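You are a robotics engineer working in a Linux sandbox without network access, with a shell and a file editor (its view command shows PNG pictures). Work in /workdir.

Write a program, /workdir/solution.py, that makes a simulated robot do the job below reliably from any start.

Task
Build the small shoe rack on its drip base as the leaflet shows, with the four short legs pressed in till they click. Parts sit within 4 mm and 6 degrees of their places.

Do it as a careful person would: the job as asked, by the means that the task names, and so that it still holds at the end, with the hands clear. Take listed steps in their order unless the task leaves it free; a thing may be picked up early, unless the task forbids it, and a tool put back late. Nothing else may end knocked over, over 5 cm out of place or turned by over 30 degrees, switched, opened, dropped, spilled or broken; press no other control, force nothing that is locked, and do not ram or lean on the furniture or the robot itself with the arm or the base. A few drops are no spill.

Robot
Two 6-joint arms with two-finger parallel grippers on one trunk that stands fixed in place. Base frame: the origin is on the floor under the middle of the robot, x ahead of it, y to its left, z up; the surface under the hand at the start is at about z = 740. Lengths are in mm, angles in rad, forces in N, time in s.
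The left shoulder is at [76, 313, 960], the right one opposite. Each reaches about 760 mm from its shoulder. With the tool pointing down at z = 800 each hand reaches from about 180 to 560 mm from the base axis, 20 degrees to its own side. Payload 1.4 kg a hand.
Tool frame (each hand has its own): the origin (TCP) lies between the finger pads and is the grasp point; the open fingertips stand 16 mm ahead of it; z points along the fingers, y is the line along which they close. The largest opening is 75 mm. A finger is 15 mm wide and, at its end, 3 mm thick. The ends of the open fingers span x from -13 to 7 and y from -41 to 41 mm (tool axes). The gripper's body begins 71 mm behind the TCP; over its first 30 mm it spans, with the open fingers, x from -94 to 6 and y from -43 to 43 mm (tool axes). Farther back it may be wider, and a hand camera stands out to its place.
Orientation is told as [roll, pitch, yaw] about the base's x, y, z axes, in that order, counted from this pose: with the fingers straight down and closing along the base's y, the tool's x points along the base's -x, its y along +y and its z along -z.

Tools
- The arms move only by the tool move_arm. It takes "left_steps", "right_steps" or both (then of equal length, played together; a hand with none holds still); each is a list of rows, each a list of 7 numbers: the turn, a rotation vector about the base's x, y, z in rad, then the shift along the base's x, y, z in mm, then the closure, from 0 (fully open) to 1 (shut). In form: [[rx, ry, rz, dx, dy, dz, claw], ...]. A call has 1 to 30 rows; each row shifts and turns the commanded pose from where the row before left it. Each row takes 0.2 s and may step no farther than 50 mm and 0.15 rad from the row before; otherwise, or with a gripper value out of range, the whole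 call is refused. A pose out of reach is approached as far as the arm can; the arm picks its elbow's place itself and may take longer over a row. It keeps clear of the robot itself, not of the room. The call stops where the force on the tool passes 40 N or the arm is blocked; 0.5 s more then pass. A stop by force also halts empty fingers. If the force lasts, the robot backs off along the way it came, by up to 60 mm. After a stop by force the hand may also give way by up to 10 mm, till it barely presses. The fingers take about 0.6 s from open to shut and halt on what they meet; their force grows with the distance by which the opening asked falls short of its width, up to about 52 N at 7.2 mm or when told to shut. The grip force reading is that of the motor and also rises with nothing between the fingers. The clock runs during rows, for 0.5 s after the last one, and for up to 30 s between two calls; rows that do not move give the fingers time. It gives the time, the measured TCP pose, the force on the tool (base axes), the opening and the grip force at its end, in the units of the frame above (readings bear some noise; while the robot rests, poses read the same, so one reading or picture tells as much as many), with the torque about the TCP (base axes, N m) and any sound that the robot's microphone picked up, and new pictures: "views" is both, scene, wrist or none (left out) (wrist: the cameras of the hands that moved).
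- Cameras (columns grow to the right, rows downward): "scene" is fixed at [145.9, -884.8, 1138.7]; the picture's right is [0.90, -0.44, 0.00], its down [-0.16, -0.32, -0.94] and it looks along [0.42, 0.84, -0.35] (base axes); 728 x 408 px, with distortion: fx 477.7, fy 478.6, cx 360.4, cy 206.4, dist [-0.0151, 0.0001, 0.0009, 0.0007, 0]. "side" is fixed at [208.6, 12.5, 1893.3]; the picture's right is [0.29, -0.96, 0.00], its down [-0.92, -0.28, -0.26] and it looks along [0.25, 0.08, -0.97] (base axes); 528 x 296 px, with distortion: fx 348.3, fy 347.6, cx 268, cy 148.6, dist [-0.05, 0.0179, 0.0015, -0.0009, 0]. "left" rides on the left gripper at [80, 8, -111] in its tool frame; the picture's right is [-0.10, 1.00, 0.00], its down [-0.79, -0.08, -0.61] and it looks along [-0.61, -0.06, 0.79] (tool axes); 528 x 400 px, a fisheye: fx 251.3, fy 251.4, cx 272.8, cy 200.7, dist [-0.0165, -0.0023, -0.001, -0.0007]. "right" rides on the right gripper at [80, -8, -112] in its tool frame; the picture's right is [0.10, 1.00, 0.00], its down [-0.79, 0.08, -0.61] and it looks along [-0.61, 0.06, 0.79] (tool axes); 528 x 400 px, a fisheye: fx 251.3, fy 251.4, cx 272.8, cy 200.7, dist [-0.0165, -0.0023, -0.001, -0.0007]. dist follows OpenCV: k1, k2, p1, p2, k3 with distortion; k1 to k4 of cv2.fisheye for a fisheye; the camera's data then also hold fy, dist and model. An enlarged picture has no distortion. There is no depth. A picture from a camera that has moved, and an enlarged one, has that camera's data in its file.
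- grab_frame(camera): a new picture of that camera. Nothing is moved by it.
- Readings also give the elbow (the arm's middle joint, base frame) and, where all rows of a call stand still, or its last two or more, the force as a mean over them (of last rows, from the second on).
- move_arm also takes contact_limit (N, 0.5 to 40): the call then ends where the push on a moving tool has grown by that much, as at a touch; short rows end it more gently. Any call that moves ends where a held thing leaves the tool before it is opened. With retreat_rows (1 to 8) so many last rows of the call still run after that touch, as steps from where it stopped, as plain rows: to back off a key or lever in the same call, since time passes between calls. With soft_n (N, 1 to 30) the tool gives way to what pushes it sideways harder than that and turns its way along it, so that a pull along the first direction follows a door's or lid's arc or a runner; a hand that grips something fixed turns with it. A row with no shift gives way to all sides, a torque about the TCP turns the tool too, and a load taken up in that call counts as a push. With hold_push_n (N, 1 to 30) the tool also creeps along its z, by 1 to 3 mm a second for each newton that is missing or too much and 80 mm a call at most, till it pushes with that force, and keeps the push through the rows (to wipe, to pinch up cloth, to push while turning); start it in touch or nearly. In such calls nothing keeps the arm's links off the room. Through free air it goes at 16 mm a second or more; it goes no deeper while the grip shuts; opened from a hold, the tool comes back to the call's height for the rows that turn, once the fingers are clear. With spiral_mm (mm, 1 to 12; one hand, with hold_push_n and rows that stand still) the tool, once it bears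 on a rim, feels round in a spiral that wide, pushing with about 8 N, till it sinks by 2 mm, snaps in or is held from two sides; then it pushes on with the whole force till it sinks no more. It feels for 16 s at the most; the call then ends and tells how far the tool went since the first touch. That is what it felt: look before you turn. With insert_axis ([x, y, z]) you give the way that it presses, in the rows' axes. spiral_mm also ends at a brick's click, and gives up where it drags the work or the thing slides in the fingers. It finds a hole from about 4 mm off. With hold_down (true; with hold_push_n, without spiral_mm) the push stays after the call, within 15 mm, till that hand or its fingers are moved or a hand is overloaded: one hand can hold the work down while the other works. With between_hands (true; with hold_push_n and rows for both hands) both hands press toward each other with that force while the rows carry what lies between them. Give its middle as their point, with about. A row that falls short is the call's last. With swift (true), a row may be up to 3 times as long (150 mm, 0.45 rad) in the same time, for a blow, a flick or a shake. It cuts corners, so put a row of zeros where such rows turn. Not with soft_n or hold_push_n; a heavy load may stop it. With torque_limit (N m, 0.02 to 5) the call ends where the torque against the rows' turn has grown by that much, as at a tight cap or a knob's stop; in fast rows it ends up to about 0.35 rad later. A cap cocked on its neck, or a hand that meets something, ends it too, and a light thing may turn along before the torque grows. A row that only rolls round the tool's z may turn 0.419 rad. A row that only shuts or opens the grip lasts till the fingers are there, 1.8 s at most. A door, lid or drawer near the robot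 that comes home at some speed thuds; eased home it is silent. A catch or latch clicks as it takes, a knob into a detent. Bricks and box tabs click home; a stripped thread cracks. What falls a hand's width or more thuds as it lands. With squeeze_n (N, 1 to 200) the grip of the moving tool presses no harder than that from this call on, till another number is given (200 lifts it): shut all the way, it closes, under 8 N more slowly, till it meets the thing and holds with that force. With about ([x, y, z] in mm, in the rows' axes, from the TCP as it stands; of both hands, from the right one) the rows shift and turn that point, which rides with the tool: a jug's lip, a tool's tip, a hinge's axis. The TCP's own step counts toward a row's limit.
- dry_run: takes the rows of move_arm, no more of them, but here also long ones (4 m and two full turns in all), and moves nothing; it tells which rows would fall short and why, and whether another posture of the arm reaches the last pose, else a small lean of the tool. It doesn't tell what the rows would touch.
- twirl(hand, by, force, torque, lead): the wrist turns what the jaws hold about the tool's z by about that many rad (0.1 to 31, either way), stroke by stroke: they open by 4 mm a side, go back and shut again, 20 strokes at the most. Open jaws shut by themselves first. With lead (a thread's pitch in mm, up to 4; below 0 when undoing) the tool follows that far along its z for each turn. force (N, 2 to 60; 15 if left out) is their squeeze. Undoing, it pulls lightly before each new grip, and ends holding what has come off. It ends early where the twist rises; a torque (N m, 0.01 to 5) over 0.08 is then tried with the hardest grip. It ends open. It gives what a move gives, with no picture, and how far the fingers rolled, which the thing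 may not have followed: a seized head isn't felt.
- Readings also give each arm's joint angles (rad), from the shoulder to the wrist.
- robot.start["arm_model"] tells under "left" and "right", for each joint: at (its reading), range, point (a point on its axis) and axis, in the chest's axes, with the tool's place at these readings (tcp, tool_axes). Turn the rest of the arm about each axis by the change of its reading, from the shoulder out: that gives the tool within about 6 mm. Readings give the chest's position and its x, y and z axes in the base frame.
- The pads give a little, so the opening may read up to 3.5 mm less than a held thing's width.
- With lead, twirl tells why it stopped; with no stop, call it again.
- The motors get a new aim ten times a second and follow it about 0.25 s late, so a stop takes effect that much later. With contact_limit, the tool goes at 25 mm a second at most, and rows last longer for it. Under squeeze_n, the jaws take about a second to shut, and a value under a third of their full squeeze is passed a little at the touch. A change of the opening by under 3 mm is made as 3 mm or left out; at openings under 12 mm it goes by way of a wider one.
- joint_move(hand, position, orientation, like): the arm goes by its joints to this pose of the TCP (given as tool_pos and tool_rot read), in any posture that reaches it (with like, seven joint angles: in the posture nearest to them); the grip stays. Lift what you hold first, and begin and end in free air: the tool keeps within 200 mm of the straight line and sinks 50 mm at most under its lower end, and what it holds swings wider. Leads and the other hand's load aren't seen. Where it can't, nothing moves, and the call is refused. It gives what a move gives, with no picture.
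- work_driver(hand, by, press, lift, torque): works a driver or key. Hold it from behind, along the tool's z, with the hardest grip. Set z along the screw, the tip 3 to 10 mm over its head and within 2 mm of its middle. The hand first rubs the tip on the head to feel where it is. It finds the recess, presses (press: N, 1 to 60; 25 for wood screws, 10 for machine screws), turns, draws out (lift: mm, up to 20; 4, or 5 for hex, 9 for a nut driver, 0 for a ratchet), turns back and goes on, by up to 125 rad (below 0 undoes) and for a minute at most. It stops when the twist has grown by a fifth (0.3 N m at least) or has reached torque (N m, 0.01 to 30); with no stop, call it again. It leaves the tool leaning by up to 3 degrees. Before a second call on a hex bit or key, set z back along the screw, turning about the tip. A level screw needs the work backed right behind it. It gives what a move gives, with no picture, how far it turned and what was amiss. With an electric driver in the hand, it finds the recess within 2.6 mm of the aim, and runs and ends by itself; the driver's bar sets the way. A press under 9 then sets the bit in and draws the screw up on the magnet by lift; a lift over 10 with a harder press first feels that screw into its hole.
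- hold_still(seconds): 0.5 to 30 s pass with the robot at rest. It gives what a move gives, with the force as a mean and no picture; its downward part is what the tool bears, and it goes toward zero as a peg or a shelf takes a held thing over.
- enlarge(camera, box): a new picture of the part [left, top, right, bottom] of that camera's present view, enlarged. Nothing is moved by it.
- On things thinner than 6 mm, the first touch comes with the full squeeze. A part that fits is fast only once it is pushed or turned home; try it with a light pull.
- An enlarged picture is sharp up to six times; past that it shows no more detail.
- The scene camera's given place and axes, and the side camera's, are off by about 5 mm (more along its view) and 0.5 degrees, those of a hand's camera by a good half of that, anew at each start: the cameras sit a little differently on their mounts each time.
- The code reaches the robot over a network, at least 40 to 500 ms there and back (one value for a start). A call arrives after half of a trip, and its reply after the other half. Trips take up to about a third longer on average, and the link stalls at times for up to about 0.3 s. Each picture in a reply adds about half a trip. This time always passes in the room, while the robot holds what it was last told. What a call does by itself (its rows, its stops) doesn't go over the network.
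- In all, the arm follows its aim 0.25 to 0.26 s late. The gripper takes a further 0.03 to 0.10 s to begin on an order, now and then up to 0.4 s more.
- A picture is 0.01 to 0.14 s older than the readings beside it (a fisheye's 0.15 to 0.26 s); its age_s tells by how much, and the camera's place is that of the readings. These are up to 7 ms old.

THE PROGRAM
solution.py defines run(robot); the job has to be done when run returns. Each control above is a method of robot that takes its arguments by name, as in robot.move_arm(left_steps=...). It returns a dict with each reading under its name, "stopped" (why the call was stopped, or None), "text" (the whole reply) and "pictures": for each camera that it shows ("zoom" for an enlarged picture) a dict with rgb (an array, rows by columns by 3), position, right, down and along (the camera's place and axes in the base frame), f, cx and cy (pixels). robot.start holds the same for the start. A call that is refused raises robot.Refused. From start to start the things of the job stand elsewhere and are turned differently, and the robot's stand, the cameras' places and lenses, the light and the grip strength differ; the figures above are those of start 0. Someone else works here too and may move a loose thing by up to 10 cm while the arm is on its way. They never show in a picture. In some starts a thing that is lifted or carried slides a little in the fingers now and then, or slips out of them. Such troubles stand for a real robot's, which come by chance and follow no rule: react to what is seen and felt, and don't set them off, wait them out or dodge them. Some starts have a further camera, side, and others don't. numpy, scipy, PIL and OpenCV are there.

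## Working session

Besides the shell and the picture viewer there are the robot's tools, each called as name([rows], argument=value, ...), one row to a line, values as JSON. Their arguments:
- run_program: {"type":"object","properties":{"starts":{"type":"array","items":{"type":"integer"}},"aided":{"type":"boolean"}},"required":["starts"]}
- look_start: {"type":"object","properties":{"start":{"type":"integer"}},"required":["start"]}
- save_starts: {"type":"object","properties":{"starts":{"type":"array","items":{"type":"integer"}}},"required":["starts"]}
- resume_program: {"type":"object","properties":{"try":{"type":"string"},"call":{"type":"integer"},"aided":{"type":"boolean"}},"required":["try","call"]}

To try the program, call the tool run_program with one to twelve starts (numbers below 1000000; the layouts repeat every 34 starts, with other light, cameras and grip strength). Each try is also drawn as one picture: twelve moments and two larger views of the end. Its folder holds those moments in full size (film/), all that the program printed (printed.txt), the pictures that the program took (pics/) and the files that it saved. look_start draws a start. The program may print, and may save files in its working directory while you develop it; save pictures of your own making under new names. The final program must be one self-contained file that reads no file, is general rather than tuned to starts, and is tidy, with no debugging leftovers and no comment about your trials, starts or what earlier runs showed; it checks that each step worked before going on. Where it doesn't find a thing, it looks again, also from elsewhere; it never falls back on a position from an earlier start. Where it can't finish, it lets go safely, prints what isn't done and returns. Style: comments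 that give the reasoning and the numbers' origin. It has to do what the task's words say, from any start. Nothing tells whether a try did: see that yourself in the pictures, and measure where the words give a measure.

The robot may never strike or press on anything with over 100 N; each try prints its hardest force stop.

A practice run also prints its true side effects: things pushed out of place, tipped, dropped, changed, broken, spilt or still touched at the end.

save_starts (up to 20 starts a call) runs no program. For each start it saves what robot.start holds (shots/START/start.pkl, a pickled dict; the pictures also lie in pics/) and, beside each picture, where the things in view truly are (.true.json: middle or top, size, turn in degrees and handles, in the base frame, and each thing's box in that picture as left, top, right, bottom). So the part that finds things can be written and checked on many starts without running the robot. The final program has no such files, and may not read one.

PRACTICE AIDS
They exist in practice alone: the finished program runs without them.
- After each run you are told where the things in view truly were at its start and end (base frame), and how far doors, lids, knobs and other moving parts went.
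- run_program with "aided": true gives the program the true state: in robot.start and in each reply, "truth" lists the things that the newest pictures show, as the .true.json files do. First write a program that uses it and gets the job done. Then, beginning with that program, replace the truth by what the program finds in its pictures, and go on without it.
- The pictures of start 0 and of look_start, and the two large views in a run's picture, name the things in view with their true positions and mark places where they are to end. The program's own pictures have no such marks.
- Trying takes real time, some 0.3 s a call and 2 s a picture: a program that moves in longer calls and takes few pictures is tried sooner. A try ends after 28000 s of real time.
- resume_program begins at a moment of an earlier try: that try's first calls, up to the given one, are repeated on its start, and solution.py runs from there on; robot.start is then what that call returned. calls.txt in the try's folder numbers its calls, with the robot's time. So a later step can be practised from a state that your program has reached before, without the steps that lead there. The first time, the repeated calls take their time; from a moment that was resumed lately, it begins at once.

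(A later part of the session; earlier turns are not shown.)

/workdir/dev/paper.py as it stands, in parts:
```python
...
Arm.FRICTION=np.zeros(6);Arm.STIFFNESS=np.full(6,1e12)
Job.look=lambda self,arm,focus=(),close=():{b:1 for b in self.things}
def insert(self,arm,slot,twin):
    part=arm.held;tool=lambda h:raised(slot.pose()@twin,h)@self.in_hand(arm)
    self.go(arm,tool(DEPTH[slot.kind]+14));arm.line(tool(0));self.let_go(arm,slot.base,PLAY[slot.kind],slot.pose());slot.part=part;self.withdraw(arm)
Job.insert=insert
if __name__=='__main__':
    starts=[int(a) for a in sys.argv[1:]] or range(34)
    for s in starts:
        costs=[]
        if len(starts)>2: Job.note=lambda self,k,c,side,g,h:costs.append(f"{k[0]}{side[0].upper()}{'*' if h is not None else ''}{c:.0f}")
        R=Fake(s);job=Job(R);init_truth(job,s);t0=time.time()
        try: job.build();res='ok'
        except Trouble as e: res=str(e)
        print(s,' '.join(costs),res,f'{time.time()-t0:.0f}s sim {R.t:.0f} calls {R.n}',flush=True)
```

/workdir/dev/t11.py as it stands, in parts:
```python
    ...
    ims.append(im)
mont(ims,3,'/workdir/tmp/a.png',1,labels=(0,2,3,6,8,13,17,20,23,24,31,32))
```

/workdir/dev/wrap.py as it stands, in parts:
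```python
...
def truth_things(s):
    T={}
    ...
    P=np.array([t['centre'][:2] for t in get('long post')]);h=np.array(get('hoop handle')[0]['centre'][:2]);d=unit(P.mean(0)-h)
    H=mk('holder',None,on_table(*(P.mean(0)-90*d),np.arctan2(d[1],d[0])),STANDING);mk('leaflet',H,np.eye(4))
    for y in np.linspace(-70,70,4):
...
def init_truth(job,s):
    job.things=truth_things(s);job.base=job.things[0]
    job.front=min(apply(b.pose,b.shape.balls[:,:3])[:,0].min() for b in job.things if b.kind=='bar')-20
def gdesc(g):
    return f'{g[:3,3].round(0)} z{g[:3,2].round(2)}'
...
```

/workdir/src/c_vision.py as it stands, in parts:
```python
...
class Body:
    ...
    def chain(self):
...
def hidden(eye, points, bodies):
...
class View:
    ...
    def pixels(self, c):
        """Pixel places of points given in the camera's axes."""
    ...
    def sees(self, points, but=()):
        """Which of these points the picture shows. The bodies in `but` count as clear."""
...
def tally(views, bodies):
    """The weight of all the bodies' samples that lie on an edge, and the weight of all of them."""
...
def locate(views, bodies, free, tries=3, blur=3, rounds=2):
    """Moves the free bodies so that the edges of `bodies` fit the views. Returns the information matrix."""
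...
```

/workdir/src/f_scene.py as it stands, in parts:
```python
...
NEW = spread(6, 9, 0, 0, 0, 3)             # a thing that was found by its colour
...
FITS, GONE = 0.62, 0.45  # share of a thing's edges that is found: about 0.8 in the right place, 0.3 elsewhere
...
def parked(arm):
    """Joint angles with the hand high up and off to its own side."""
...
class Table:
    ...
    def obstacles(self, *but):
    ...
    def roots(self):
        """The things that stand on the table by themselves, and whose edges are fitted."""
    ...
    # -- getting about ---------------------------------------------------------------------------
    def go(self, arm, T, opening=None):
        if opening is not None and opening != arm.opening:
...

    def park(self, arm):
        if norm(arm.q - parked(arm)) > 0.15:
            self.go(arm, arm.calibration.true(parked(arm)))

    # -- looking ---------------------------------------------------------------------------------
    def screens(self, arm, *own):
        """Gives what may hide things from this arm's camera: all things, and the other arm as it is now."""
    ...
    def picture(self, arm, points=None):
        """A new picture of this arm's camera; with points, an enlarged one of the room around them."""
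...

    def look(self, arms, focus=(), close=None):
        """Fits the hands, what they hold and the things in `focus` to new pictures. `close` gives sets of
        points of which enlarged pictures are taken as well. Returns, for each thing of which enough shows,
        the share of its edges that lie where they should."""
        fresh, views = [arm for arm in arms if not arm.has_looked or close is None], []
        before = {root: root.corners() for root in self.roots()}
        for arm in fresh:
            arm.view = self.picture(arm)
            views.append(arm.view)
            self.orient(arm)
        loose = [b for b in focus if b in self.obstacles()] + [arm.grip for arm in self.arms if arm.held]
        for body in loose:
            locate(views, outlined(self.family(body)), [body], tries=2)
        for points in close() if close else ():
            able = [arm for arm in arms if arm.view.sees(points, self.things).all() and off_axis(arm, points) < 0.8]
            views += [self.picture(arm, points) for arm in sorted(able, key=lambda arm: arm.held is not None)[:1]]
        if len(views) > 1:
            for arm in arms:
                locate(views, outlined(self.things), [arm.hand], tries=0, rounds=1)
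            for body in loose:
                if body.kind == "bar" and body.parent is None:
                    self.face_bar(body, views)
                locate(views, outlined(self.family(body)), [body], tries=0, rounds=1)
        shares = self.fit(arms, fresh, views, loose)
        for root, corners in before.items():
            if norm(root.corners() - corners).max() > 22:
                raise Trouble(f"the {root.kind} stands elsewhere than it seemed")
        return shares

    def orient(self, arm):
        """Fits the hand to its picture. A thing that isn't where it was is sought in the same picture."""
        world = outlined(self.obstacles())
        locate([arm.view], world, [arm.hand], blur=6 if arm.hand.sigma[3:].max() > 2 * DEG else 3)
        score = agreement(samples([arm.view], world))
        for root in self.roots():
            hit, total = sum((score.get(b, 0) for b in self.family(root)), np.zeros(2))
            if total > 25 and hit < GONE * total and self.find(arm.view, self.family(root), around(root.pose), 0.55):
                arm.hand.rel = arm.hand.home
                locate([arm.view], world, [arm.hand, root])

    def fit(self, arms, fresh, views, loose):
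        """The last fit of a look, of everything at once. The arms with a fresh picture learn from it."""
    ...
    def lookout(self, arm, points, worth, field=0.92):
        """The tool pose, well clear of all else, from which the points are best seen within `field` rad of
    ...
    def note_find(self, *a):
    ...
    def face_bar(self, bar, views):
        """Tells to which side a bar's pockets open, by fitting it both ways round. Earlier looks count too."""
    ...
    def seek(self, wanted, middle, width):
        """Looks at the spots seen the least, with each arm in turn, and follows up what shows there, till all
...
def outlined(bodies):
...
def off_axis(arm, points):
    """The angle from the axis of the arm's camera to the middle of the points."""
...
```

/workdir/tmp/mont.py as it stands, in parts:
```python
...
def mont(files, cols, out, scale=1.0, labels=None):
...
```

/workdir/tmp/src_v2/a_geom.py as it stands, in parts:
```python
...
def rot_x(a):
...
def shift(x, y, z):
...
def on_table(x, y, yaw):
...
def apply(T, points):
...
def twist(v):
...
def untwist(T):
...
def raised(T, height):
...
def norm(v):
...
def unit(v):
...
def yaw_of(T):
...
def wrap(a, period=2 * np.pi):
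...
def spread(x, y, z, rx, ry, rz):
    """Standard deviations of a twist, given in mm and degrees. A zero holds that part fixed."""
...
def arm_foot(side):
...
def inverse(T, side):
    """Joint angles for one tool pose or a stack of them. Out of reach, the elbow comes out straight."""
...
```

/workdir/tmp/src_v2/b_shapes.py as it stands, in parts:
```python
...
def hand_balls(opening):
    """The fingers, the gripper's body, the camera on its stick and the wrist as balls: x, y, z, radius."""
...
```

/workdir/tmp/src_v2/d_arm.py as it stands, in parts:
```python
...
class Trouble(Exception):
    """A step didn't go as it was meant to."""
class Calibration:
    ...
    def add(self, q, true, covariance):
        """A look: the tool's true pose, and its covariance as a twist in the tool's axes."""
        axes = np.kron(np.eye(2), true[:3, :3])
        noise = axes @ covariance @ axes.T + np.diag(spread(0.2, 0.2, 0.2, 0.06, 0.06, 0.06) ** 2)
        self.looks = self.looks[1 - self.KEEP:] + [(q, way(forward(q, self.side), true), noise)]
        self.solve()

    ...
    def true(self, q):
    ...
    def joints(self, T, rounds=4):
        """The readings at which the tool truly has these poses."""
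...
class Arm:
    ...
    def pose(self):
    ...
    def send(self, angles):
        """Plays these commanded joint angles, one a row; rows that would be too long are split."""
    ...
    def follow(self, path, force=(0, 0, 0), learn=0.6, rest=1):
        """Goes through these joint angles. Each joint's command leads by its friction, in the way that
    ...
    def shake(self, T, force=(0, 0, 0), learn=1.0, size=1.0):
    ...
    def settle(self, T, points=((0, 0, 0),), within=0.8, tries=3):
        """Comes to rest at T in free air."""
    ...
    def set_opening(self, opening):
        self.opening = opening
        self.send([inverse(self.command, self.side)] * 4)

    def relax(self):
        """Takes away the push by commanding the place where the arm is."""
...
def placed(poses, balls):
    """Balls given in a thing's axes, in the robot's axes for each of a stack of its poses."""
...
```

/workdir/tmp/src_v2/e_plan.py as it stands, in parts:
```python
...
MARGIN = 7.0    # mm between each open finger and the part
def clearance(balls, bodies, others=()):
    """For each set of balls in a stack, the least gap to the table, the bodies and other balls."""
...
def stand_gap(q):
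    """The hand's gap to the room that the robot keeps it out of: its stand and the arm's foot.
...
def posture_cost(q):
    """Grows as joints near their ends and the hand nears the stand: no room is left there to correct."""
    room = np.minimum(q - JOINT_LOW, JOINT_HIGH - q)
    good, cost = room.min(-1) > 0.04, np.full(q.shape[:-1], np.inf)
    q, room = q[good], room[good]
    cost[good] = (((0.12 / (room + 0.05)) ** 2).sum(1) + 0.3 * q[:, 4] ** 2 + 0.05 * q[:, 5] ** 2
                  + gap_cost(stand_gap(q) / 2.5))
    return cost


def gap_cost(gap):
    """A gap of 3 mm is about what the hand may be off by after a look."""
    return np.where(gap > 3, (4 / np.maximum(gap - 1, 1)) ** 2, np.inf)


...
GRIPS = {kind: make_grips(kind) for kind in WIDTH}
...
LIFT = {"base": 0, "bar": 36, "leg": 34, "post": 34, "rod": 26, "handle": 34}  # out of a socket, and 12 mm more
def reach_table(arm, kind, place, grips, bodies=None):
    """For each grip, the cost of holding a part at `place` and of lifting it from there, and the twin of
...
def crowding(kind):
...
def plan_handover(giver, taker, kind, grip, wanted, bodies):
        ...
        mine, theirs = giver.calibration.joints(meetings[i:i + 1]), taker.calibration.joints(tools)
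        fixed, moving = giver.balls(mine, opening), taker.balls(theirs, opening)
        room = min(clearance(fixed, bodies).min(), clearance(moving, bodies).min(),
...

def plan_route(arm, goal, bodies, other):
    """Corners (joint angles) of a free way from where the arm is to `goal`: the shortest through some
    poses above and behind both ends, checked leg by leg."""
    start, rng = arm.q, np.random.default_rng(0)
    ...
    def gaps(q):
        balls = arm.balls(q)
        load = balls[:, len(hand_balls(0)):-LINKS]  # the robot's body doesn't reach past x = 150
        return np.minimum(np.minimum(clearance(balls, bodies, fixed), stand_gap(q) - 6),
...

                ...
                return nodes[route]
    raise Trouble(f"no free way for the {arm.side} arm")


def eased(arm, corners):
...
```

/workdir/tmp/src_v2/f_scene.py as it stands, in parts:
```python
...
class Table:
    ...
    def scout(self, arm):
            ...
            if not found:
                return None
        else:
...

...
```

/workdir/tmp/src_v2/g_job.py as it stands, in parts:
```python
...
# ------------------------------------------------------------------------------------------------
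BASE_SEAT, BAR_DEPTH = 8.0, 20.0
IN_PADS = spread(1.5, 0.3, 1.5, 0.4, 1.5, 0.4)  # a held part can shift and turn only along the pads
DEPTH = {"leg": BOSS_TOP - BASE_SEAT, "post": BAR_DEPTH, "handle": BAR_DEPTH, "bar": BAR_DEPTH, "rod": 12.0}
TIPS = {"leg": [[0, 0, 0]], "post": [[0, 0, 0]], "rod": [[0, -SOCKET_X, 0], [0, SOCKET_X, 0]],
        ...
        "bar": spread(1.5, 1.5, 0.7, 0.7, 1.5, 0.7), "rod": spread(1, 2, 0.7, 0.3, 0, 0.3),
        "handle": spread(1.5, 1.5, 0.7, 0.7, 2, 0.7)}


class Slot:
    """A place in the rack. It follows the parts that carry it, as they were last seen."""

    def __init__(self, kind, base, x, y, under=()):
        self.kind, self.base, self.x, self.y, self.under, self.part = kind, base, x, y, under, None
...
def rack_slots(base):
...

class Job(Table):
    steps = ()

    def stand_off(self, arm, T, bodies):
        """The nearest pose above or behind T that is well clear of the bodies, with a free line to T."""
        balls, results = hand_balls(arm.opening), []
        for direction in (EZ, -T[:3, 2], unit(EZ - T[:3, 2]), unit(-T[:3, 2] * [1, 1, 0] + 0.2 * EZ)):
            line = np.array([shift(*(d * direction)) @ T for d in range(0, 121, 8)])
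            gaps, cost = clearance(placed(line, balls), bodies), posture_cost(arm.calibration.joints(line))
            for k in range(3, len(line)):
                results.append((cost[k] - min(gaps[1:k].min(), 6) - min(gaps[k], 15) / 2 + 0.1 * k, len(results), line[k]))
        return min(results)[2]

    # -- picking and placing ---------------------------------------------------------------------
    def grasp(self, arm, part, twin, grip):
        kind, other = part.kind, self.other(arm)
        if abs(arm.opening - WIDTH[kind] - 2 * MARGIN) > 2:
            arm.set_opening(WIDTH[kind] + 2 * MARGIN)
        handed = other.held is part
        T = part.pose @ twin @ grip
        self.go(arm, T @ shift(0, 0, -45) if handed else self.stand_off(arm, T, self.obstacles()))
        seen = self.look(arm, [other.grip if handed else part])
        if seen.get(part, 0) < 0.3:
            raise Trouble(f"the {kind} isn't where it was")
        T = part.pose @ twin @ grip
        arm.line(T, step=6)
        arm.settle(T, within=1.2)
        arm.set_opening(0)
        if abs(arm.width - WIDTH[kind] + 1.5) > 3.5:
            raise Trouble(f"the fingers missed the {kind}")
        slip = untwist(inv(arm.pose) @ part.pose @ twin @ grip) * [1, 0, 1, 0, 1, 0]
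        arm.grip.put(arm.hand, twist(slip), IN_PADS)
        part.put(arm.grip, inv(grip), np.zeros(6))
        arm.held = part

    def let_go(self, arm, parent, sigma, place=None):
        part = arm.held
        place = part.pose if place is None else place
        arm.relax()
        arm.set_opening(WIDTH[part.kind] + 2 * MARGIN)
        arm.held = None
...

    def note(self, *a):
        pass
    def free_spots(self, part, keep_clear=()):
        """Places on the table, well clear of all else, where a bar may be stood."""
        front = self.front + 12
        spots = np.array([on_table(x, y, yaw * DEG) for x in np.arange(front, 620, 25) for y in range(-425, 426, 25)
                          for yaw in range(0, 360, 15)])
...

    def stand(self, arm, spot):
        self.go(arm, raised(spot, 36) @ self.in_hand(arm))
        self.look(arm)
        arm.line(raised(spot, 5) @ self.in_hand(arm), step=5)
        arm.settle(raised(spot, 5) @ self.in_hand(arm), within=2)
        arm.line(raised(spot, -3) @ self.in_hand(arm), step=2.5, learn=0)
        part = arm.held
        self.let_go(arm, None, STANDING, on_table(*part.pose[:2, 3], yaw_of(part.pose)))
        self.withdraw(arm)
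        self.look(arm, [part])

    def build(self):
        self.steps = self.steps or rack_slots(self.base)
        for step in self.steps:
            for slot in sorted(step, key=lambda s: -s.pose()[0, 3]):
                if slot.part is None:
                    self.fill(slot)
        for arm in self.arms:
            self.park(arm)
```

```bash
cd /workdir && python3 - <<'EOF'
p='src/d_arm.py';s=open(p).read()
s=s.replace('''        """A look: the tool's true pose, and its covariance as a twist in the tool's axes."""
        axes = np.kron(np.eye(2), true[:3, :3])
        noise = axes @ covariance @ axes.T + np.diag(spread(0.2, 0.2, 0.2, 0.06, 0.06, 0.06) ** 2)
''','''        """A look: the tool's true pose, and its covariance as a twist in the tool's axes. The first looks
        start from far off and have few things to go by, so they count for less."""
        axes, more = np.kron(np.eye(2), true[:3, :3]), 1 + 15 / (1 + len(self.looks)) ** 2
        noise = axes @ covariance @ axes.T + np.diag((more * spread(0.2, 0.2, 0.2, 0.06, 0.06, 0.06)) ** 2)
''')
open(p,'w').write(s)

p='src/e_plan.py';s=open(p).read()
s=s.replace('''    good, cost = room.min(-1) > 0.04, np.full(q.shape[:-1], np.inf)
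    q, room = q[good], room[good]
    cost[good] = (((0.12 / (room + 0.05)) ** 2).sum(1) + 0.3 * q[:, 4] ** 2 + 0.05 * q[:, 5] ** 2
                  + gap_cost(stand_gap(q) / 2.5))
''','''    good, cost = room.min(-1) > 0, np.full(q.shape[:-1], np.inf)
    q, room = q[good], room[good]
    cost[good] = (((0.12 / (room + 0.05)) ** 2 + 400 * np.maximum(0.04 - room, 0)).sum(1)
                  + 0.3 * q[:, 4] ** 2 + 0.05 * q[:, 5] ** 2 + gap_cost(stand_gap(q) / 2.5))
''')
s=s.replace('''    return np.where(gap > 3, (4 / np.maximum(gap - 1, 1)) ** 2, np.inf)''','''    return np.where(gap > 0, (4 / np.maximum(gap - 1, 2)) ** 2 + 8 * np.maximum(3 - gap, 0), np.inf)''')
open(p,'w').write(s)

p='src/f_scene.py';s=open(p).read()
old=s[s.index("    def look(self, arms"):s.index("    def orient(self")]
new='''    def look(self, arms, focus=(), close=None):
        """Fits the hands, what they hold and the things in `focus` to new pictures. `close` gives sets of
        points of which enlarged pictures are taken as well. Returns, for each thing of which enough shows,
        the share of its edges that lie where they should."""
        fresh, views = [arm for arm in arms if not arm.has_looked or close is None], []
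        before = {root: root.corners() for root in self.roots()}
        for arm in fresh:
            arm.view = self.picture(arm)
            views.append(arm.view)
            self.orient(arm)
        loose = list(focus) + [arm.grip for arm in arms if arm.held]
        for body in loose:
            self.fit_one(views, body)
        views += self.close_ups(arms, close()) if close else []
        if len(views) > 1 or not fresh:
            for arm in fresh:
                locate(views, outlined(self.things), [arm.hand], tries=0, rounds=1)
            for body in loose:
                if body.kind == "bar" and body.parent is None:
                    self.face_bar(body, views)
                self.fit_one(views, body)
        shares = self.fit(arms, fresh, views, loose)
        for root, corners in before.items():
            if norm(root.corners() - corners).max() > 22:
                raise Trouble(f"the {root.kind} stands elsewhere than it seemed")
        return shares

    def close_ups(self, arms, sets):
        """Enlarged pictures of sets of points, best by a camera whose hand holds nothing; one does for all
        sets if they lie within 120 px."""
        views = []
        for arm in sorted(arms, key=lambda arm: arm.held is not None):
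            able = [arm.view.sees(points, self.things).all() and off_axis(arm, points) < 0.8 for points in sets]
            mine, sets = ([points for points, can in zip(sets, able) if can == want] for want in (True, False))
            if mine and np.ptp(arm.view.pixels(apply(inv(arm.eye.pose), np.concatenate(mine))), axis=0).max() < 120:
                mine = [np.concatenate(mine)]
            views += [self.picture(arm, points) for points in mine]
        return views

    def fit_one(self, views, body):
        """Fits one thing by itself. A held one that doesn't fit nearby may have slid in the fingers."""
        shown = outlined(self.family(body))
        locate(views, shown, [body], tries=2, rounds=1)
        hit, total = tally(views, shown)
        if body.kind == "grip" and hit < FITS * total:
            near, sigma = body.rel, body.sigma
            body.sigma = sigma * [4, 1, 4, 1, 4, 1]
            locate(views, shown, [body], tries=5)
            better, of = tally(views, shown)
            self.note_find(body, 'slid', hit / total, better / (of + 1e-9), 0)
            if better * total > (hit + 0.1 * total) * of:
                body.home = near = body.rel
            body.rel, body.sigma = near, sigma

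'''
s=s.replace(old,new)
open(p,'w').write(s)

p='src/g_job.py';s=open(p).read()
s=s.replace('''IN_PADS = spread(1.5, 0.3, 1.5, 0.4, 1.5, 0.4)  # a held part can shift and turn only along the pads''',
'''IN_PADS = spread(2, 0.3, 2, 0.4, 2, 0.4)  # a held part can shift and turn only along the pads
NUDGED = spread(2, 2, 0, 0, 0, 1)         # a thing on the table that is about to be picked from''')
s=s.replace('''        "handle": spread(1.5, 1.5, 0.7, 0.7, 2, 0.7)}
''','''        "handle": spread(1.5, 1.5, 0.7, 0.7, 2, 0.7)}
# A rod has only 2 mm of play at each end. So it comes down with one end low and 5 mm short of its wall,
# slides up to that wall, and only then is its other end lowered.
SLANT = pose(rot_x(-3 * DEG))
WAY_IN = {kind: [shift(0, 0, depth + 8), shift(0, 0, depth - 9)] for kind, depth in DEPTH.items()}
WAY_IN["rod"] = [shift(0, -5, 28) @ SLANT, shift(0, -5, 12) @ SLANT, shift(0, 2.5, 12) @ SLANT, shift(0, 2, 4)]
''')
old=s[s.index("class Job(Table)"):s.index("    def note(self, *a)")]
new='''class Job(Table):
    steps = ()

    def stand_off(self, arm, T):
        """The nearest pose above or behind T that is well clear of all things, with a free line to T."""
        balls, other, results = hand_balls(max(arm.opening, arm.width)), self.other(arm), []
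        for direction in (EZ, -T[:3, 2], unit(EZ - T[:3, 2]), unit(-T[:3, 2] * [1, 1, 0] + 0.2 * EZ)):
            line = np.array([shift(*(d * direction)) @ T for d in range(0, 121, 8)])
            gaps = clearance(placed(line, balls), self.obstacles(), other.balls(other.q[None])[0])
            cost = posture_cost(arm.calibration.joints(line))
            for k in range(3, len(line)):
                results.append((cost[k] - min(gaps[1:k].min(), 6) - min(gaps[k], 15) / 2 + 0.1 * k, len(results), line[k]))
        return min(results)[2]

    # -- picking ---------------------------------------------------------------------------------
    def grasp(self, arm, part, twin, grip):
        kind, other, root = part.kind, self.other(arm), part.chain()[-1]
        arm.set_opening(WIDTH[kind] + 2 * MARGIN)
        T = part.pose @ twin @ grip
        if other.held is part:
            self.go(arm, T @ shift(0, 0, -45))
            shares = self.look([arm], [other.hand])
        else:
            self.go(arm, self.stand_off(arm, T))
            root.sigma = np.maximum(root.sigma, NUDGED * (root is not self.base))
            shares = self.look([arm], list(dict.fromkeys([root, part])), lambda: [part.corners()] * (kind == "bar"))
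        if shares.get(part, 0) < GONE - 0.05:
            raise Missing(part)
        T = part.pose @ twin @ grip
        arm.line(T, step=6)
        arm.settle(T, within=1.2)
        arm.set_opening(0)
        if abs(arm.width - WIDTH[kind] + 1.5) > 3.5:
            arm.set_opening(WIDTH[kind] + 2 * MARGIN)
            raise Trouble(f"the fingers missed the {kind}")
        slip = untwist(inv(arm.pose) @ part.pose @ twin @ grip) * [1, 0, 1, 0, 1, 0]
        arm.grip.put(arm.hand, twist(slip), IN_PADS)
        part.put(arm.grip, inv(grip), np.zeros(6))
        arm.held, other.held = part, None

    def let_go(self, arm, parent, place, sigma):
        """Opens the fingers on a part that is supported at `place`, and takes the hand away."""
        part = arm.held
        arm.relax()
        arm.held = None
        part.put(parent, place if parent is None else inv(parent.pose) @ place, sigma)
        arm.set_opening(WIDTH[part.kind] + 2 * MARGIN)
        arm.line(self.stand_off(arm, arm.pose), step=6)

    def pick(self, arm, part, twin, grip):
        self.park(self.other(arm))
        self.grasp(arm, part, twin, grip)
        arm.line(raised(arm.pose, LIFT[part.kind]), step=5)

    def hand_over(self, giver, meeting, twin, grip):
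        part, taker = giver.held, self.other(giver)
        self.go(giver, meeting)
        self.grasp(taker, part, twin, grip)
        giver.set_opening(WIDTH[part.kind] + 2 * MARGIN)
        giver.line(giver.pose @ shift(0, 0, -45))
        self.park(giver)

    # -- placing ---------------------------------------------------------------------------------
    def watch(self, arm, points, past):
        """A camera can't tell distance well, so the other arm comes to look at the points from across
        this one's line of sight. Returns the arms that look."""
        watcher, blind = self.other(arm), unit((points - arm.eye.pose[:3, 3]) * [1, 1, 0])

        def worth(eyes):
            rays = points - eyes[:, None]
            across, steep = abs(np.cross(unit(rays * [1, 1, 0]), blind)[..., 2]), -unit(rays)[..., 2]
            return ((0.2 + across) * np.clip(steep / 0.35, 0, 1) * np.clip((0.95 - steep) / 0.25, 0.3, 1)
                    / np.maximum(norm(rays), 200) * np.clip(cdist(eyes, past).min(1, keepdims=True) / 80, 0.1, 1))

        for _ in range(3):
            total, T = self.lookout(watcher, points, worth, 0.7)
            past.append((T @ watcher.eye.rel)[:3, 3])
            if total > 0 and self.route(watcher, T, 0) is not None:
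                self.go(watcher, T, opening=0)
                return [arm, watcher]
        return [arm]

    def insert(self, arm, slot, twin):
        """Brings the held part into its slot, such that it has the pose slot.pose() @ twin there."""
        part, kind, past = arm.held, slot.kind, [np.zeros(3)]
        tips, way_in = np.array(TIPS[kind], float), WAY_IN[kind]

        def tool(place):
            return slot.pose() @ place @ twin @ inv(arm.grip.rel @ part.rel)

        def offsets():
            return apply(inv(slot.pose()) @ part.pose @ inv(twin), tips) - tips

        def ends():
            return [apply(slot.pose(), tip + [[0, 0, DEPTH[kind] - 12], [0, 0, DEPTH[kind] + 22]]) for tip in tips]

        self.go(arm, tool(raised(way_in[0], 6)))
        for _ in range(4):
            arm.shake(tool(raised(way_in[0], 6)))
            lookers = self.watch(arm, apply(slot.pose(), tips + [0, 0, DEPTH[kind] + 5]), past)
            for _ in range(3):  # a look that corrects much has started far off, and is checked by another
                before = offsets()
                self.check_hold(arm, self.look(lookers, slot.carriers, ends), slot)
                change = norm((offsets() - before)[:, :2]).max()
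                self.note_look(kind, before, offsets())
                arm.line(tool(way_in[0]), step=4)
                arm.settle(tool(way_in[0]), apply(arm.grip.rel @ part.rel @ inv(twin), tips))
                if change < 3:
                    break
            arm.clicked = False
            for place in way_in[1:]:
                arm.line(tool(place), step=2, learn=0)
            if offsets()[:, 2].max() < DEPTH[kind] - 4:
                arm.line(tool(shift(0, 0, -2)), step=3, learn=0)
            for push in (3,) if kind == "rod" else (3, 5, 7):  # wriggling lets the chamfers lead the hand
                height = offsets()[:, 2].mean()
                arm.shake(tool(shift(0, 0, max(height - 3, 0))), (0, 0, -push), learn=0, size=0.7 if kind == "rod" else 1)
                if offsets()[:, 2].mean() < 1 and height < 3.5:
                    break
            if kind == "leg" and offsets()[0, 2] < 10:
                self.press(arm)
            elif offsets()[:, 2].mean() > 2:
                self.look(lookers, slot.carriers, ends)
            self.note_look('in', offsets(), offsets())
            if arm.clicked if kind == "leg" else offsets()[:, 2].max() < 7:
                break
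            arm.relax()
            arm.line(raised(arm.pose, way_in[0][2, 3] + 6 - offsets()[:, 2].mean()), step=4)
        else:
            raise Trouble(f"the {kind} doesn't go in")
        slot.part = part
        self.let_go(arm, self.base, slot.pose(), PLAY[kind])
        if kind != "leg":
            self.verify([slot], lookers, ends)

    def press(self, arm):
        """Pushes a leg home. It clicks at 7 to 15 N; from about 25 N on the arm counts as blocked."""
        for push in (10, 14, 18, 21, 24):
            if not arm.clicked:
                try:
                    arm.line(arm.pose, force=(0, 0, -push), learn=0, rest=3)
                except Trouble:
                    return

    def check_hold(self, arm, shares, slot):
        if shares.get(arm.held, 1) < GONE - 0.1:
            raise Trouble(f"the {slot.kind} doesn't show in the fingers")
        for body in slot.carriers or [self.base]:
            if shares.get(body, 1) < GONE - 0.1:
                raise Missing(body)

    def verify(self, slots, arms, close=None):
        """Looks whether the parts sit in these slots. One that doesn't is taken as loose again."""
        for slot in slots:
            slot.part.sigma = PLAY[slot.kind] + spread(0, 0, 2, 0.7 * (len(TIPS[slot.kind]) > 1), 0, 0)
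        shares = self.look(arms, [slot.part for slot in slots], close)
        for slot in slots:
            part, tips = slot.part, np.array(TIPS[slot.kind], float)
            off = apply(inv(slot.pose()) @ part.pose, tips) - tips
            part.sigma = PLAY[slot.kind]
            self.note_look('PLACED ' + slot.kind + f' {shares.get(part, -1):.2f}', off, off)
            if shares.get(part, 1) < GONE - 0.05 or off[:, 2].max() > 3.5:
                slot.part, part.home = None, part.rel
                raise Trouble(f"the {slot.kind} doesn't sit in its place")

    def note_look(self, *a):
        pass

    # -- choosing --------------------------------------------------------------------------------
    def loose_parts(self, slot):
        """The parts that may go into a slot. One that is at it already is in the way of any other."""
        used = [s.part for step in self.steps for s in step]
        parts = [b for b in self.obstacles() if b.kind == slot.kind and b not in used]
        return [b for b in parts if b.parent is self.base] or parts

    def fetch(self, slot):
        """Picks up the part that is easiest to bring to the slot. Returns the arm that holds it."""
        kind, (grips, liking), bodies, parts = slot.kind, GRIPS[slot.kind], self.obstacles(), self.loose_parts(slot)
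        clear = [b for b in bodies if not (b in parts and b.parent is self.base)]
        there = {arm: reach_table(arm, kind, slot.pose(), grips, clear)[0] + liking for arm in self.arms}
        here = {(arm, part): reach_table(arm, kind, part.pose, grips, bodies) for arm in self.arms for part in parts}
        plans = [(cost[k] + there[arm][k], arm, part, k) for (arm, part), (cost, _) in here.items()
                 for k in [np.argmin(cost + there[arm])]]
        if min(p[0] for p in plans) > 6 and kind != "bar":
            tried, crowd = set(), crowding(kind)
            for cost, arm, part, k in sorted(((c + liking[k], arm, part, k) for (arm, part), (cost, _) in here.items()
                                              for k, c in enumerate(cost) if np.isfinite(c)), key=lambda p: p[0] + crowd[p[3]]):
                if (arm, k) not in tried and len(tried) < 8:
                    tried.add((arm, k))
                    plans.append((cost + plan_handover(arm, self.other(arm), kind, grips[k], there[self.other(arm)],
                                                       bodies)[0] + HANDOVER, arm, part, k))
        if min(p[0] for p in plans) > 9 and kind == "bar":
            if self.turn_bar(here, there, min(p[0] for p in plans)):
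                return self.fetch(slot)
        cost, arm, part, k = min(plans, key=lambda p: p[0])
        self.note(kind, cost, arm.side, grips[k], None)
        if not np.isfinite(cost):
            raise Trouble(f"no hand can bring a {kind} to its place")
        self.pick(arm, part, inv(part.pose) @ here[arm, part][1][k], grips[k])
        return arm

    def fill(self, slot):
        kind, (grips, liking) = slot.kind, GRIPS[slot.kind]
        arm = next((arm for arm in self.arms if arm.held), None) or self.fetch(slot)
        other, grip, bodies = self.other(arm), inv(arm.held.rel), self.obstacles()
        cost, place = reach_table(arm, kind, slot.pose(), grip[None], bodies)
        if cost[0] > HANDOVER + 1 and kind != "bar":
            plan = plan_handover(arm, other, kind, grip, reach_table(other, kind, slot.pose(), grips, bodies)[0] + liking, bodies)
            if plan[0] + HANDOVER < cost[0]:
                self.note(kind, plan[0], other.side, plan[3], plan[1:])
                self.hand_over(arm, *plan[1:])
                arm, (cost, place) = other, reach_table(other, kind, slot.pose(), plan[3][None], bodies)
        if not np.isfinite(cost[0]):
            raise Trouble(f"the {kind} can't be brought to its place as it is held")
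        self.insert(arm, slot, inv(slot.pose()) @ place[0])

'''
s=s.replace(old,new)
s=s.replace("BASE_SEAT, BAR_DEPTH = 8.0, 20.0\n","BASE_SEAT, BAR_DEPTH = 8.0, 20.0\nHANDOVER = 3.0  # its cost, beside those of postures and gaps\n")
s=s.replace('''class Slot:''','''class Missing(Trouble):
    def __init__(self, body):
        super().__init__(f"the {body.kind} isn't where it was")
        self.body = body


class Slot:''')
old=s[s.index("    def stand(self, arm, spot)"):]
new='''    def stand(self, arm, spot):
        part = arm.held

        def tool(height):
            return raised(spot, height) @ inv(arm.grip.rel @ part.rel)

        self.go(arm, tool(36))
        self.look([arm])
        arm.line(tool(6), step=5)
        arm.settle(tool(6), within=2)
        arm.line(tool(-3), step=2.5, learn=0)
        self.let_go(arm, None, on_table(*part.pose[:2, 3], yaw_of(part.pose)), NUDGED)
        self.look([arm], [part])

    # -- the whole -------------------------------------------------------------------------------
    def recover(self, trouble):
        """Brings both arms into free air after a step went wrong, and seeks what has gone missing."""
        for arm in self.arms:
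            arm.relax()
            if arm.held and arm.width < WIDTH[arm.held.kind] - 5:
                trouble, part, arm.held = Missing(arm.held), arm.held, None
                part.put(None, part.pose, NEW)
            if clearance(arm.balls(arm.q[None]), self.obstacles())[0] < 6:
                arm.line(raised(arm.pose, 30) if arm.held else self.stand_off(arm, arm.pose), step=5)
        if isinstance(trouble, Missing):
            root = trouble.body.chain()[-1]
            if root.kind in ("bar", "holder", "rest"):
                family, T = self.family(root), root.pose
                self.things = [b for b in self.things if b not in family]
                self.seek([family], T[:2, 3], 80)

    def build(self):
        self.steps = self.steps or rack_slots(self.base)
        for step in self.steps:
            for slot in sorted(step, key=lambda s: -s.pose()[0, 3]):
                for attempt in range(6):
                    try:
                        if slot.part is None:
                            self.fill(slot)
                        break
                    except Trouble as trouble:
                        print("TROUBLE", trouble)
                        self.recover(trouble)
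                else:
                    raise Trouble(f"a {slot.kind} isn't in its place")
        for arm in self.arms:
            self.park(arm)
'''
s=s.replace(old,new)
s=s.replace("        front = self.front + 12\n","        front = min(b.corners()[:, 0].min() for b in self.roots()) + 4  # the table is known to reach this far\n")
open(p,'w').write(s)

p='src/f_scene.py';s=open(p).read()
old=s[s.index("    def go(self, arm"):s.index("    def park(self")]
new='''    def route(self, arm, T, opening=None):
        return plan_route(arm, arm.calibration.joints(T), self.obstacles(), self.other(arm), opening)

    def go(self, arm, T, opening=None):
        """Takes the tool to T by a free way. If there is none, the other arm first makes room."""
        if opening is not None:
            arm.set_opening(opening)
        corners, other = self.route(arm, T), self.other(arm)
        if corners is None and not other.held:
            self.park(other)
            corners = self.route(arm, T)
        if corners is None:
            raise Trouble(f"no free way for the {arm.side} arm")
        arm.follow(eased(arm, corners), rest=2)

'''
s=s.replace(old,new)
s=s.replace('''        if norm(arm.q - parked(arm)) > 0.15:
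            self.go(arm, arm.calibration.true(parked(arm)))
''','''        corners = self.route(arm, arm.calibration.true(parked(arm))) if norm(arm.q - parked(arm)) > 0.15 else None
        if corners is not None:
            arm.follow(eased(arm, corners), rest=2)
''')
open(p,'w').write(s)
p='src/e_plan.py';s=open(p).read()
s=s.replace('''def plan_route(arm, goal, bodies, other):
    """Corners (joint angles) of a free way from where the arm is to `goal`: the shortest through some
    poses above and behind both ends, checked leg by leg."""''','''def plan_route(arm, goal, bodies, other, opening=None):
    """Corners (joint angles) of a free way from where the arm is to `goal`: the shortest through some
    poses above and behind both ends, checked leg by leg. None if there is none."""''')
s=s.replace("        balls = arm.balls(q)\n        load","        balls = arm.balls(q, opening)\n        load")
s=s.replace('''    raise Trouble(f"no free way for the {arm.side} arm")''','''    return None''')
open(p,'w').write(s)
p='src/d_arm.py';s=open(p).read()
s=s.replace('''        self.opening = opening
        self.send([inverse(self.command, self.side)] * 4)''','''        if opening != self.opening:
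            self.opening = opening
            self.send([inverse(self.command, self.side)] * 4)''')
open(p,'w').write(s)

p='dev/wrap.py';s=open(p).read()
s=s.replace("mk('leaflet',H,np.eye(4))","mk('leaflet',None,H.pose)").replace("    job.front=min(apply(b.pose,b.shape.balls[:,:3])[:,0].min() for b in job.things if b.kind=='bar')-20\n","")
s+='''Job.note_look=lambda self,k,a,b:print('    *',k,*[str(x.round(1)) for x in a],*(['->']+[str(x.round(1)) for x in b])*(not np.allclose(a,b)),flush=True)
'''
open(p,'w').write(s)
p='dev/paper.py';s=open(p).read()
old=s[s.index("Job.look="):s.index("if __name__")]
new='''Job.look=lambda self,arm,focus=(),close=():{b:1 for b in self.things}
W=[]
def insert(self,arm,slot,twin):
    part=arm.held;tool=lambda P:slot.pose()@P@twin@inv(arm.grip.rel@part.rel);kind=slot.kind
    self.go(arm,tool(raised(WAY_IN[kind][0],6)));pts=apply(slot.pose(),np.array(TIPS[kind])+[0,0,DEPTH[kind]+5])
    L=self.watch(arm,pts,[np.zeros(3)]);w=L[-1];r=pts-w.eye.pose[:3,3]
    seen=~hidden(w.eye.pose[:3,3],pts,self.screens(w,w.hand)())&(np.array([off_axis(w,p[None]) for p in pts])<.8)
    W.append(f"{kind[0]}:"+('-' if len(L)<2 else '/'.join(f"{n:.0f}@{np.arcsin(a)/DEG:.0f}" if v else 'x' for v,n,a in zip(seen,norm(r)/10,abs(np.cross(unit(r*[1,1,0]),unit((pts-arm.eye.pose[:3,3])*[1,1,0]))[:,2])))))
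    arm.line(tool(np.eye(4)));slot.part=part;self.let_go(arm,slot.base,slot.pose(),PLAY[slot.kind])
Job.insert=insert
def rec(self,t): raise t
Job.recover=rec
'''
s=s.replace(old,new).replace("calls {R.n}',flush=True)","calls {R.n}',flush=True);print('      ',*W) if os.environ.get('W') else 0;W.clear()")
open(p,'w').write(s)
EOF
export OMP_NUM_THREADS=1 OPENBLAS_NUM_THREADS=1; (W=1 timeout 560 python3 dev/paper.py 1 4 5 7 0 2 3 > tmp/p1.txt 2>&1 & W=1 timeout 560 python3 dev/paper.py 6 8 19 31 32 10 13 > tmp/p2.txt 2>&1; wait); cat tmp/p1.txt tmp/p2.txt
```

```text
1 lL1 lL1 lL1 lL1 bL1 bR1 rR1 rR1 rR1 pL1 pL1 pL1 pL1 bL1 bL2 rR1 rR1 rR1 hL1 hL2 ok 16s sim 741 calls 252
       l:34@40 l:22@76 l:26@78 l:20@67 b:25@83/31@49 b:27@36/19@74 r:22@66/45@11 r:19@59/44@16 r:20@86/39@7 p:39@58 p:17@85 p:20@70 p:20@72 b:28@50/27@81 b:30@69/29@78 r:19@87/x r:27@73/37@33 r:20@79/42@21 h:27@83/30@61 h:31@58/26@89
TROUBLE the handle can't be brought to its place as it is held
4 lR1 lL1 lR1 lL1 bR1 bL1 rR1 rR1 rR1 pL1 pL1 pL1 pL1 bR1 tR*2 bL1 rR1 rR1 rR1 hL6 the handle can't be brought to its place as it is held 13s sim 711 calls 249
       l:26@88 l:25@84 l:24@88 l:20@89 b:29@63/26@82 b:20@79/27@40 r:22@85/41@17 r:18@89/x r:20@83/x p:14@83 p:23@61 p:18@79 p:17@63 b:29@37/20@69 b:25@76/32@44 r:20@81/x r:20@88/38@20 r:24@80/36@64
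5 lR1 lR1 lR1 lL1 bR1 bR1 rR1 rR1 rR1 pR1 pL1 pL1 pL1 bR1 bR2 rR1 rR1 rR1 hR1 hL1 ok 13s sim 751 calls 253
       l:27@80 l:29@75 l:24@76 l:21@83 b:32@54/27@86 b:29@87/33@55 r:20@77/42@19 r:21@65/44@21 r:16@87/x p:24@80 p:28@89 p:19@78 p:19@85 b:30@50/24@84 b:26@89/30@55 r:19@88/x r:22@86/39@14 r:20@82/x h:31@70/29@79 h:30@70/31@75
TROUBLE the handle can't be brought to its place as it is held
7 lL1 lL6 lR*2 lL1 lL1 bL1 bR1 rR1 rR1 rR1 pL1 pL5 pR*1 pL1 pL1 tR*2 bL1 tL*2 bR1 rR1 rR1 rR2 hL2 hL6 the handle can't be brought to its place as it is held 16s sim 834 calls 284
       l:27@64 l:30@78 l:29@70 l:19@88 b:29@84/33@63 b:32@72/31@77 r:42@27/18@74 r:x/20@79 r:x/16@75 p:30@83 p:26@88 p:23@51 p:15@88 b:28@87/32@61 b:30@28/20@53 r:x/18@82 r:41@33/15@64 r:42@25/20@75 h:27@81/34@49
TROUBLE no free way for the left arm
0 lL1 lL1 lL1 lL1 bR1 bL1 rR1 rR1 rR1 pL1 pL1 pL1 pL1 bR2 bL1 rR1 rR1 rR1 hL6 no free way for the left arm 14s sim 642 calls 227
       l:22@76 l:26@73 l:21@65 l:24@83 b:28@41/20@75 b:22@74/30@41 r:19@84/x r:18@73/42@23 r:21@74/43@7 p:21@87 p:28@88 p:15@84 p:20@83 b:28@42/21@86 b:20@69/29@37 r:13@85/x r:17@86/x r:20@79/x
2 lR1 lR1 lR1 lL1 bR1 bR1 rR1 rR1 rR1 pR1 pL1 pL1 pL1 bR2 tL*9 bR1 rR1 rR1 rR2 hR1 hL1 ok 11s sim 788 calls 269
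       l:29@85 l:27@76 l:25@82 l:21@69 b:30@50/24@86 b:29@81/32@64 r:19@78/x r:20@86/x r:22@73/42@9 p:25@85 p:20@54 p:20@87 p:18@85 b:28@49/22@79 b:17@59/27@28 r:16@87/x r:25@82/38@32 r:20@77/39@44 h:28@85/29@57 h:29@74/31@71
TROUBLE no hand can bring a leg to its place
3 lLinf no hand can bring a leg to its place 1s sim 0 calls 0
      
TROUBLE no hand can bring a leg to its place
6 lR1 lLinf no hand can bring a leg to its place 1s sim 36 calls 13
       l:32@66
8 lL1 lL1 lL1 lL1 bR1 bL1 rR1 rR1 rR1 pL1 pL1 pL1 pL1 bL2 tR*19 bL1 rR1 rR2 rR2 hL2 hL1 ok 14s sim 759 calls 266
       l:23@71 l:24@84 l:24@77 l:22@69 b:29@40/21@77 b:27@82/30@63 r:41@11/21@83 r:40@12/21@83 r:x/13@89 p:19@90 p:16@62 p:19@83 p:19@84 b:26@32/17@68 b:16@66/25@30 r:41@17/19@74 r:40@23/20@77 r:38@45/18@75 h:31@56/26@87 h:20@89/25@52
TROUBLE no hand can bring a bar to its place
19 lR1 lL1 lL1 lL1 bR1 bL1 rR1 rR1 rR1 pL1 pL1 pL1 pL1 tL*2 bR1 bLinf no hand can bring a bar to its place 9s sim 538 calls 188
       l:21@72 l:21@61 l:23@89 l:23@68 b:29@62/26@81 b:25@90/31@54 r:20@71/43@18 r:20@60/44@23 r:14@84/x p:16@85 p:17@70 p:16@83 p:20@83 b:28@78/28@64
TROUBLE no hand can bring a leg to its place
31 lLinf no hand can bring a leg to its place 1s sim 0 calls 0
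      
TROUBLE no hand can bring a bar to its place
32 lR8 lR1 lL1 lL1 bLinf no hand can bring a bar to its place 4s sim 148 calls 52
       l:33@68 l:34@73 l:20@88 l:20@85
TROUBLE the handle can't be brought to its place as it is held
10 lL1 lR1 lL1 lL1 bL1 bR1 rR1 rR1 rR1 pL1 pL2 pL1 pL1 tR*2 bL1 tL*1 bR1 rR1 rR1 rR1 hL1 hL6 the handle can't be brought to its place as it is held 14s sim 767 calls 266
       l:24@90 l:28@85 l:24@82 l:22@84 b:25@89/30@52 b:31@56/26@89 r:19@86/x r:20@86/37@8 r:19@64/44@17 p:20@63 p:14@69 p:21@78 p:19@85 b:22@89/28@47 b:30@71/29@73 r:23@81/42@9 r:19@73/40@26 r:27@81/38@64 h:25@68/33@39
13 lL1 lR1 lL1 lR1 bL1 bR1 rR1 rR1 rR1 pL1 pR2 pL1 pL1 tR*2 bL1 tL*1 bR1 rR1 rR1 rR1 hL1 hR3 ok 13s sim 842 calls 286
       l:30@81 l:29@76 l:22@58 l:25@90 b:26@75/33@44 b:35@59/30@89 r:x/19@87 r:42@34/20@79 r:37@16/20@85 p:21@78 p:24@78 p:14@66 p:17@84 b:23@72/31@40 b:31@39/23@70 r:43@33/22@80 r:x/19@79 r:41@36/19@77 h:32@88/35@63 h:33@71/31@77
```

```bash
cd /workdir && sed -i 's/fixed, moving = giver.balls(mine, opening), taker.balls(theirs, opening)/fixed, moving = giver.balls(mine, opening, loaded=False), taker.balls(theirs, opening)/' src/e_plan.py && cat > dev/lay.py <<'EOF'
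from wrap import *
def draw(B,s='',sc=0.3,extra=()):
    im=np.full((int(800*sc),int(1300*sc),3),255,np.uint8)
    P=lambda p:(np.array([(650-p[...,1])*sc,(900-p[...,0])*sc]).T).astype(np.int32)
    for h in SIDE:
        for r in (490,610,690): cv2.circle(im,tuple(P(arm_foot(h)).tolist()),int(r*sc),(255,200,200) if h=='left' else (200,230,200),1)
    for b in list(B)+list(extra):
        lo,hi=b.shape.low,b.shape.high
        c=apply(b.pose,[[lo[0],lo[1],0],[hi[0],lo[1],0],[hi[0],hi[1],0],[lo[0],hi[1],0]])
        col={'base':(160,80,0),'bar':(0,0,0),'holder':(0,120,200)}.get(b.kind,(100,100,100))
        if b in extra: col=(255,0,255)
        cv2.polylines(im,[P(c)],True,col,1)
        if b.kind=='bar': cv2.line(im,*map(tuple,P(apply(b.pose,[[0,0,0],[30,0,0]])).tolist()),(0,0,255),2)
    cv2.putText(im,str(s),(3,16),0,0.6,(0,0,0),1);cv2.rectangle(im,(0,0),im.shape[1::-1],(0,0,0))
    return im
if __name__=='__main__':
    mont([draw(truth_things(s),s,0.25) for s in range(34)],6,'/workdir/tmp/a.png')
EOF
export OMP_NUM_THREADS=1 OPENBLAS_NUM_THREADS=1; python3 dev/lay.py; (timeout 560 python3 dev/paper.py 4 7 9 10 11 12 14 15 16 17 18 > tmp/p1.txt 2>&1 & timeout 560 python3 dev/paper.py 20 21 22 23 24 25 26 27 28 29 30 33 > tmp/p2.txt 2>&1; wait); cat tmp/p1.txt tmp/p2.txt | grep -v TROUBLE
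```

```text
4 lR1 lL1 lR1 lL1 bR1 bL1 rR1 rR1 rR1 pL1 pL1 pL1 pL1 bR1 tR*2 bL1 rR1 rR1 rR1 hL6 hR*1 hL1 ok 14s sim 808 calls 280
7 lL1 lL6 lR*2 lL1 lL1 bL1 bR1 rR1 rR1 rR1 pL1 pL5 pR*1 pL1 pL1 tR*2 bL1 tL*2 bR1 rR1 rR1 rR2 hL2 hL6 hR*1 ok 16s sim 889 calls 301
9 lL1 lL6 lR*2 lL1 lL1 bL1 bR1 rR1 rR1 rR1 pL1 pL2 pL1 pL1 tR*1 bL1 tL*2 bR1 rR1 rR1 rR1 hL2 hL10 hR*2 ok 14s sim 867 calls 297
10 lL1 lR1 lL1 lL1 bL1 bR1 rR1 rR1 rR1 pL1 pL2 pL1 pL1 tR*2 bL1 tL*1 bR1 rR1 rR1 rR1 hL1 hL6 hR*1 ok 13s sim 823 calls 283
11 lR1 lL1 lL1 lL1 bR1 bL1 rR1 rR1 rR1 pL2 pL1 pL1 pL1 bR2 bR1 rR1 rR1 rR2 hL6 hR*1 hL1 ok 13s sim 764 calls 262
12 lL2 lL1 lL1 lL1 bR1 bL1 rR1 rR1 rR1 pL1 pL1 pL1 pL1 tL*2 bR1 bL1 rR1 rR2 rR1 hL3 hL1 ok 14s sim 770 calls 265
14 lR1 lL1 lR1 lL1 bR1 bL1 rR1 rR1 rR1 pR2 pL1 pL2 pL1 tL*2 bR1 tR*2 bL1 rR1 rR2 rR2 hR2 hL2 ok 13s sim 854 calls 294
15 lR1 lL1 lL1 lL1 bR1 bL1 rR1 rR1 rR1 pR2 pL1 pL1 pL1 bR2 bR1 rR1 rR1 rR2 hR2 hL1 ok 11s sim 743 calls 253
16 lL1 lR2 lL1 lL5 bL1 bR1 rR1 rR1 rR1 pL1 pL5 pR*1 pL1 pL1 bL1 tL*2 bR1 rR1 rR1 rR1 hL2 hL7 hR*1 ok 14s sim 849 calls 289
17 lL1 lL2 lL1 lL1 bL1 bR1 rR1 rR1 rR1 pL1 pL2 pL1 pL1 bL1 tL*2 bR1 rR1 rR1 rR2 hL1 hL6 hR*1 ok 11s sim 762 calls 262
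18 lL1 lL1 lL1 lL1 bR1 bL2 rR1 rR1 rR1 pL1 pL1 pL1 pL1 bL2 tL*6 bL1 rR1 rR2 rR2 hL2 hL1 ok 15s sim 780 calls 263
20 lR1 lL1 lR2 lL1 bR1 bL1 rR1 rR1 rR1 pL5 pR*1 pL1 pL2 pL1 bR2 bR2 rR1 rR2 rR2 hL6 hR*1 hL2 ok 13s sim 810 calls 277
21 lL1 lR1 lL1 lL1 bL1 bR1 rR1 rR1 rR1 pL1 pR3 pL1 pL1 tR*2 bL1 tL*2 bR1 rR1 rR1 rR2 hL1 hL6 hR*1 ok 13s sim 839 calls 286
22 lL1 lR1 lL1 lL1 bL1 bR1 rR1 rR1 rR1 pL1 pL4 pR*1 pL1 pL1 tR*2 bL1 tL*2 bR1 rR1 rR1 rR2 hL2 hL7 hR*1 ok 14s sim 857 calls 295
23 lL1 lL6 lR*2 lL1 lL6 lR*2 bL1 bR1 rR1 rR1 rR1 pL1 pL5 pR*1 pL1 pL2 bL1 tL*2 bR1 rR1 rR2 rR2 hL2 hL7 hR*1 ok 18s sim 897 calls 304
24 lR1 lL1 lR1 lL1 bR1 bR1 rR1 rR1 rR1 pL2 pL1 pL1 pL1 tL*2 bR1 bR1 rR1 rR1 rR2 hL6 hR*1 hL1 ok 12s sim 790 calls 273
25 lL1 lL1 lL1 lL1 bL1 bL1 rR1 rR1 rR1 pL1 pL1 pL1 pL1 bL3 bL5 rR1 rR1 rR1 hL1 hL2 ok 11s sim 706 calls 245
26 lL1 lL1 lL1 lL1 bL1 bL1 rR1 rR1 rR1 pL1 pL1 pL1 pL1 bL6 bL1 rR1 rR1 rR1 hL1 hL3 ok 11s sim 737 calls 248
27 lR1 lL1 lR1 lL1 bR1 bR1 rR1 rR1 rR1 pR1 pL1 pL1 pL1 bR1 tR*2 bL1 rR1 rR1 rR2 hR2 hL1 ok 10s sim 768 calls 264
28 lL1 lL1 lL1 lL1 bL1 bR1 rR1 rR1 rR1 pL1 pL1 pL1 pL1 bL1 bR1 rR1 rR1 rR2 hL1 hL3 ok 10s sim 700 calls 240
29 lL1 lL1 lL1 lL1 bL1 bL1 rR1 rR1 rR1 pL1 pL1 pL1 pL1 bL2 bL8 rR1 rR1 rR1 hL1 hL4 ok 11s sim 715 calls 245
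30 lL2 lL1 lL1 lL1 bR1 bL1 rR2 rR1 rR1 pL1 pL1 pL1 pL1 bR1 tR*1 bL1 rR2 rR2 rR2 hL2 hL1 ok 14s sim 784 calls 268
33 lL1 lL2 lL1 lL1 bR1 bL1 rR1 rR1 rR1 pL1 pL1 pL1 pL1 tL*2 bR1 tR*2 bL1 rR1 rR1 rR1 hL2 hL1 ok 15s sim 801 calls 275
```

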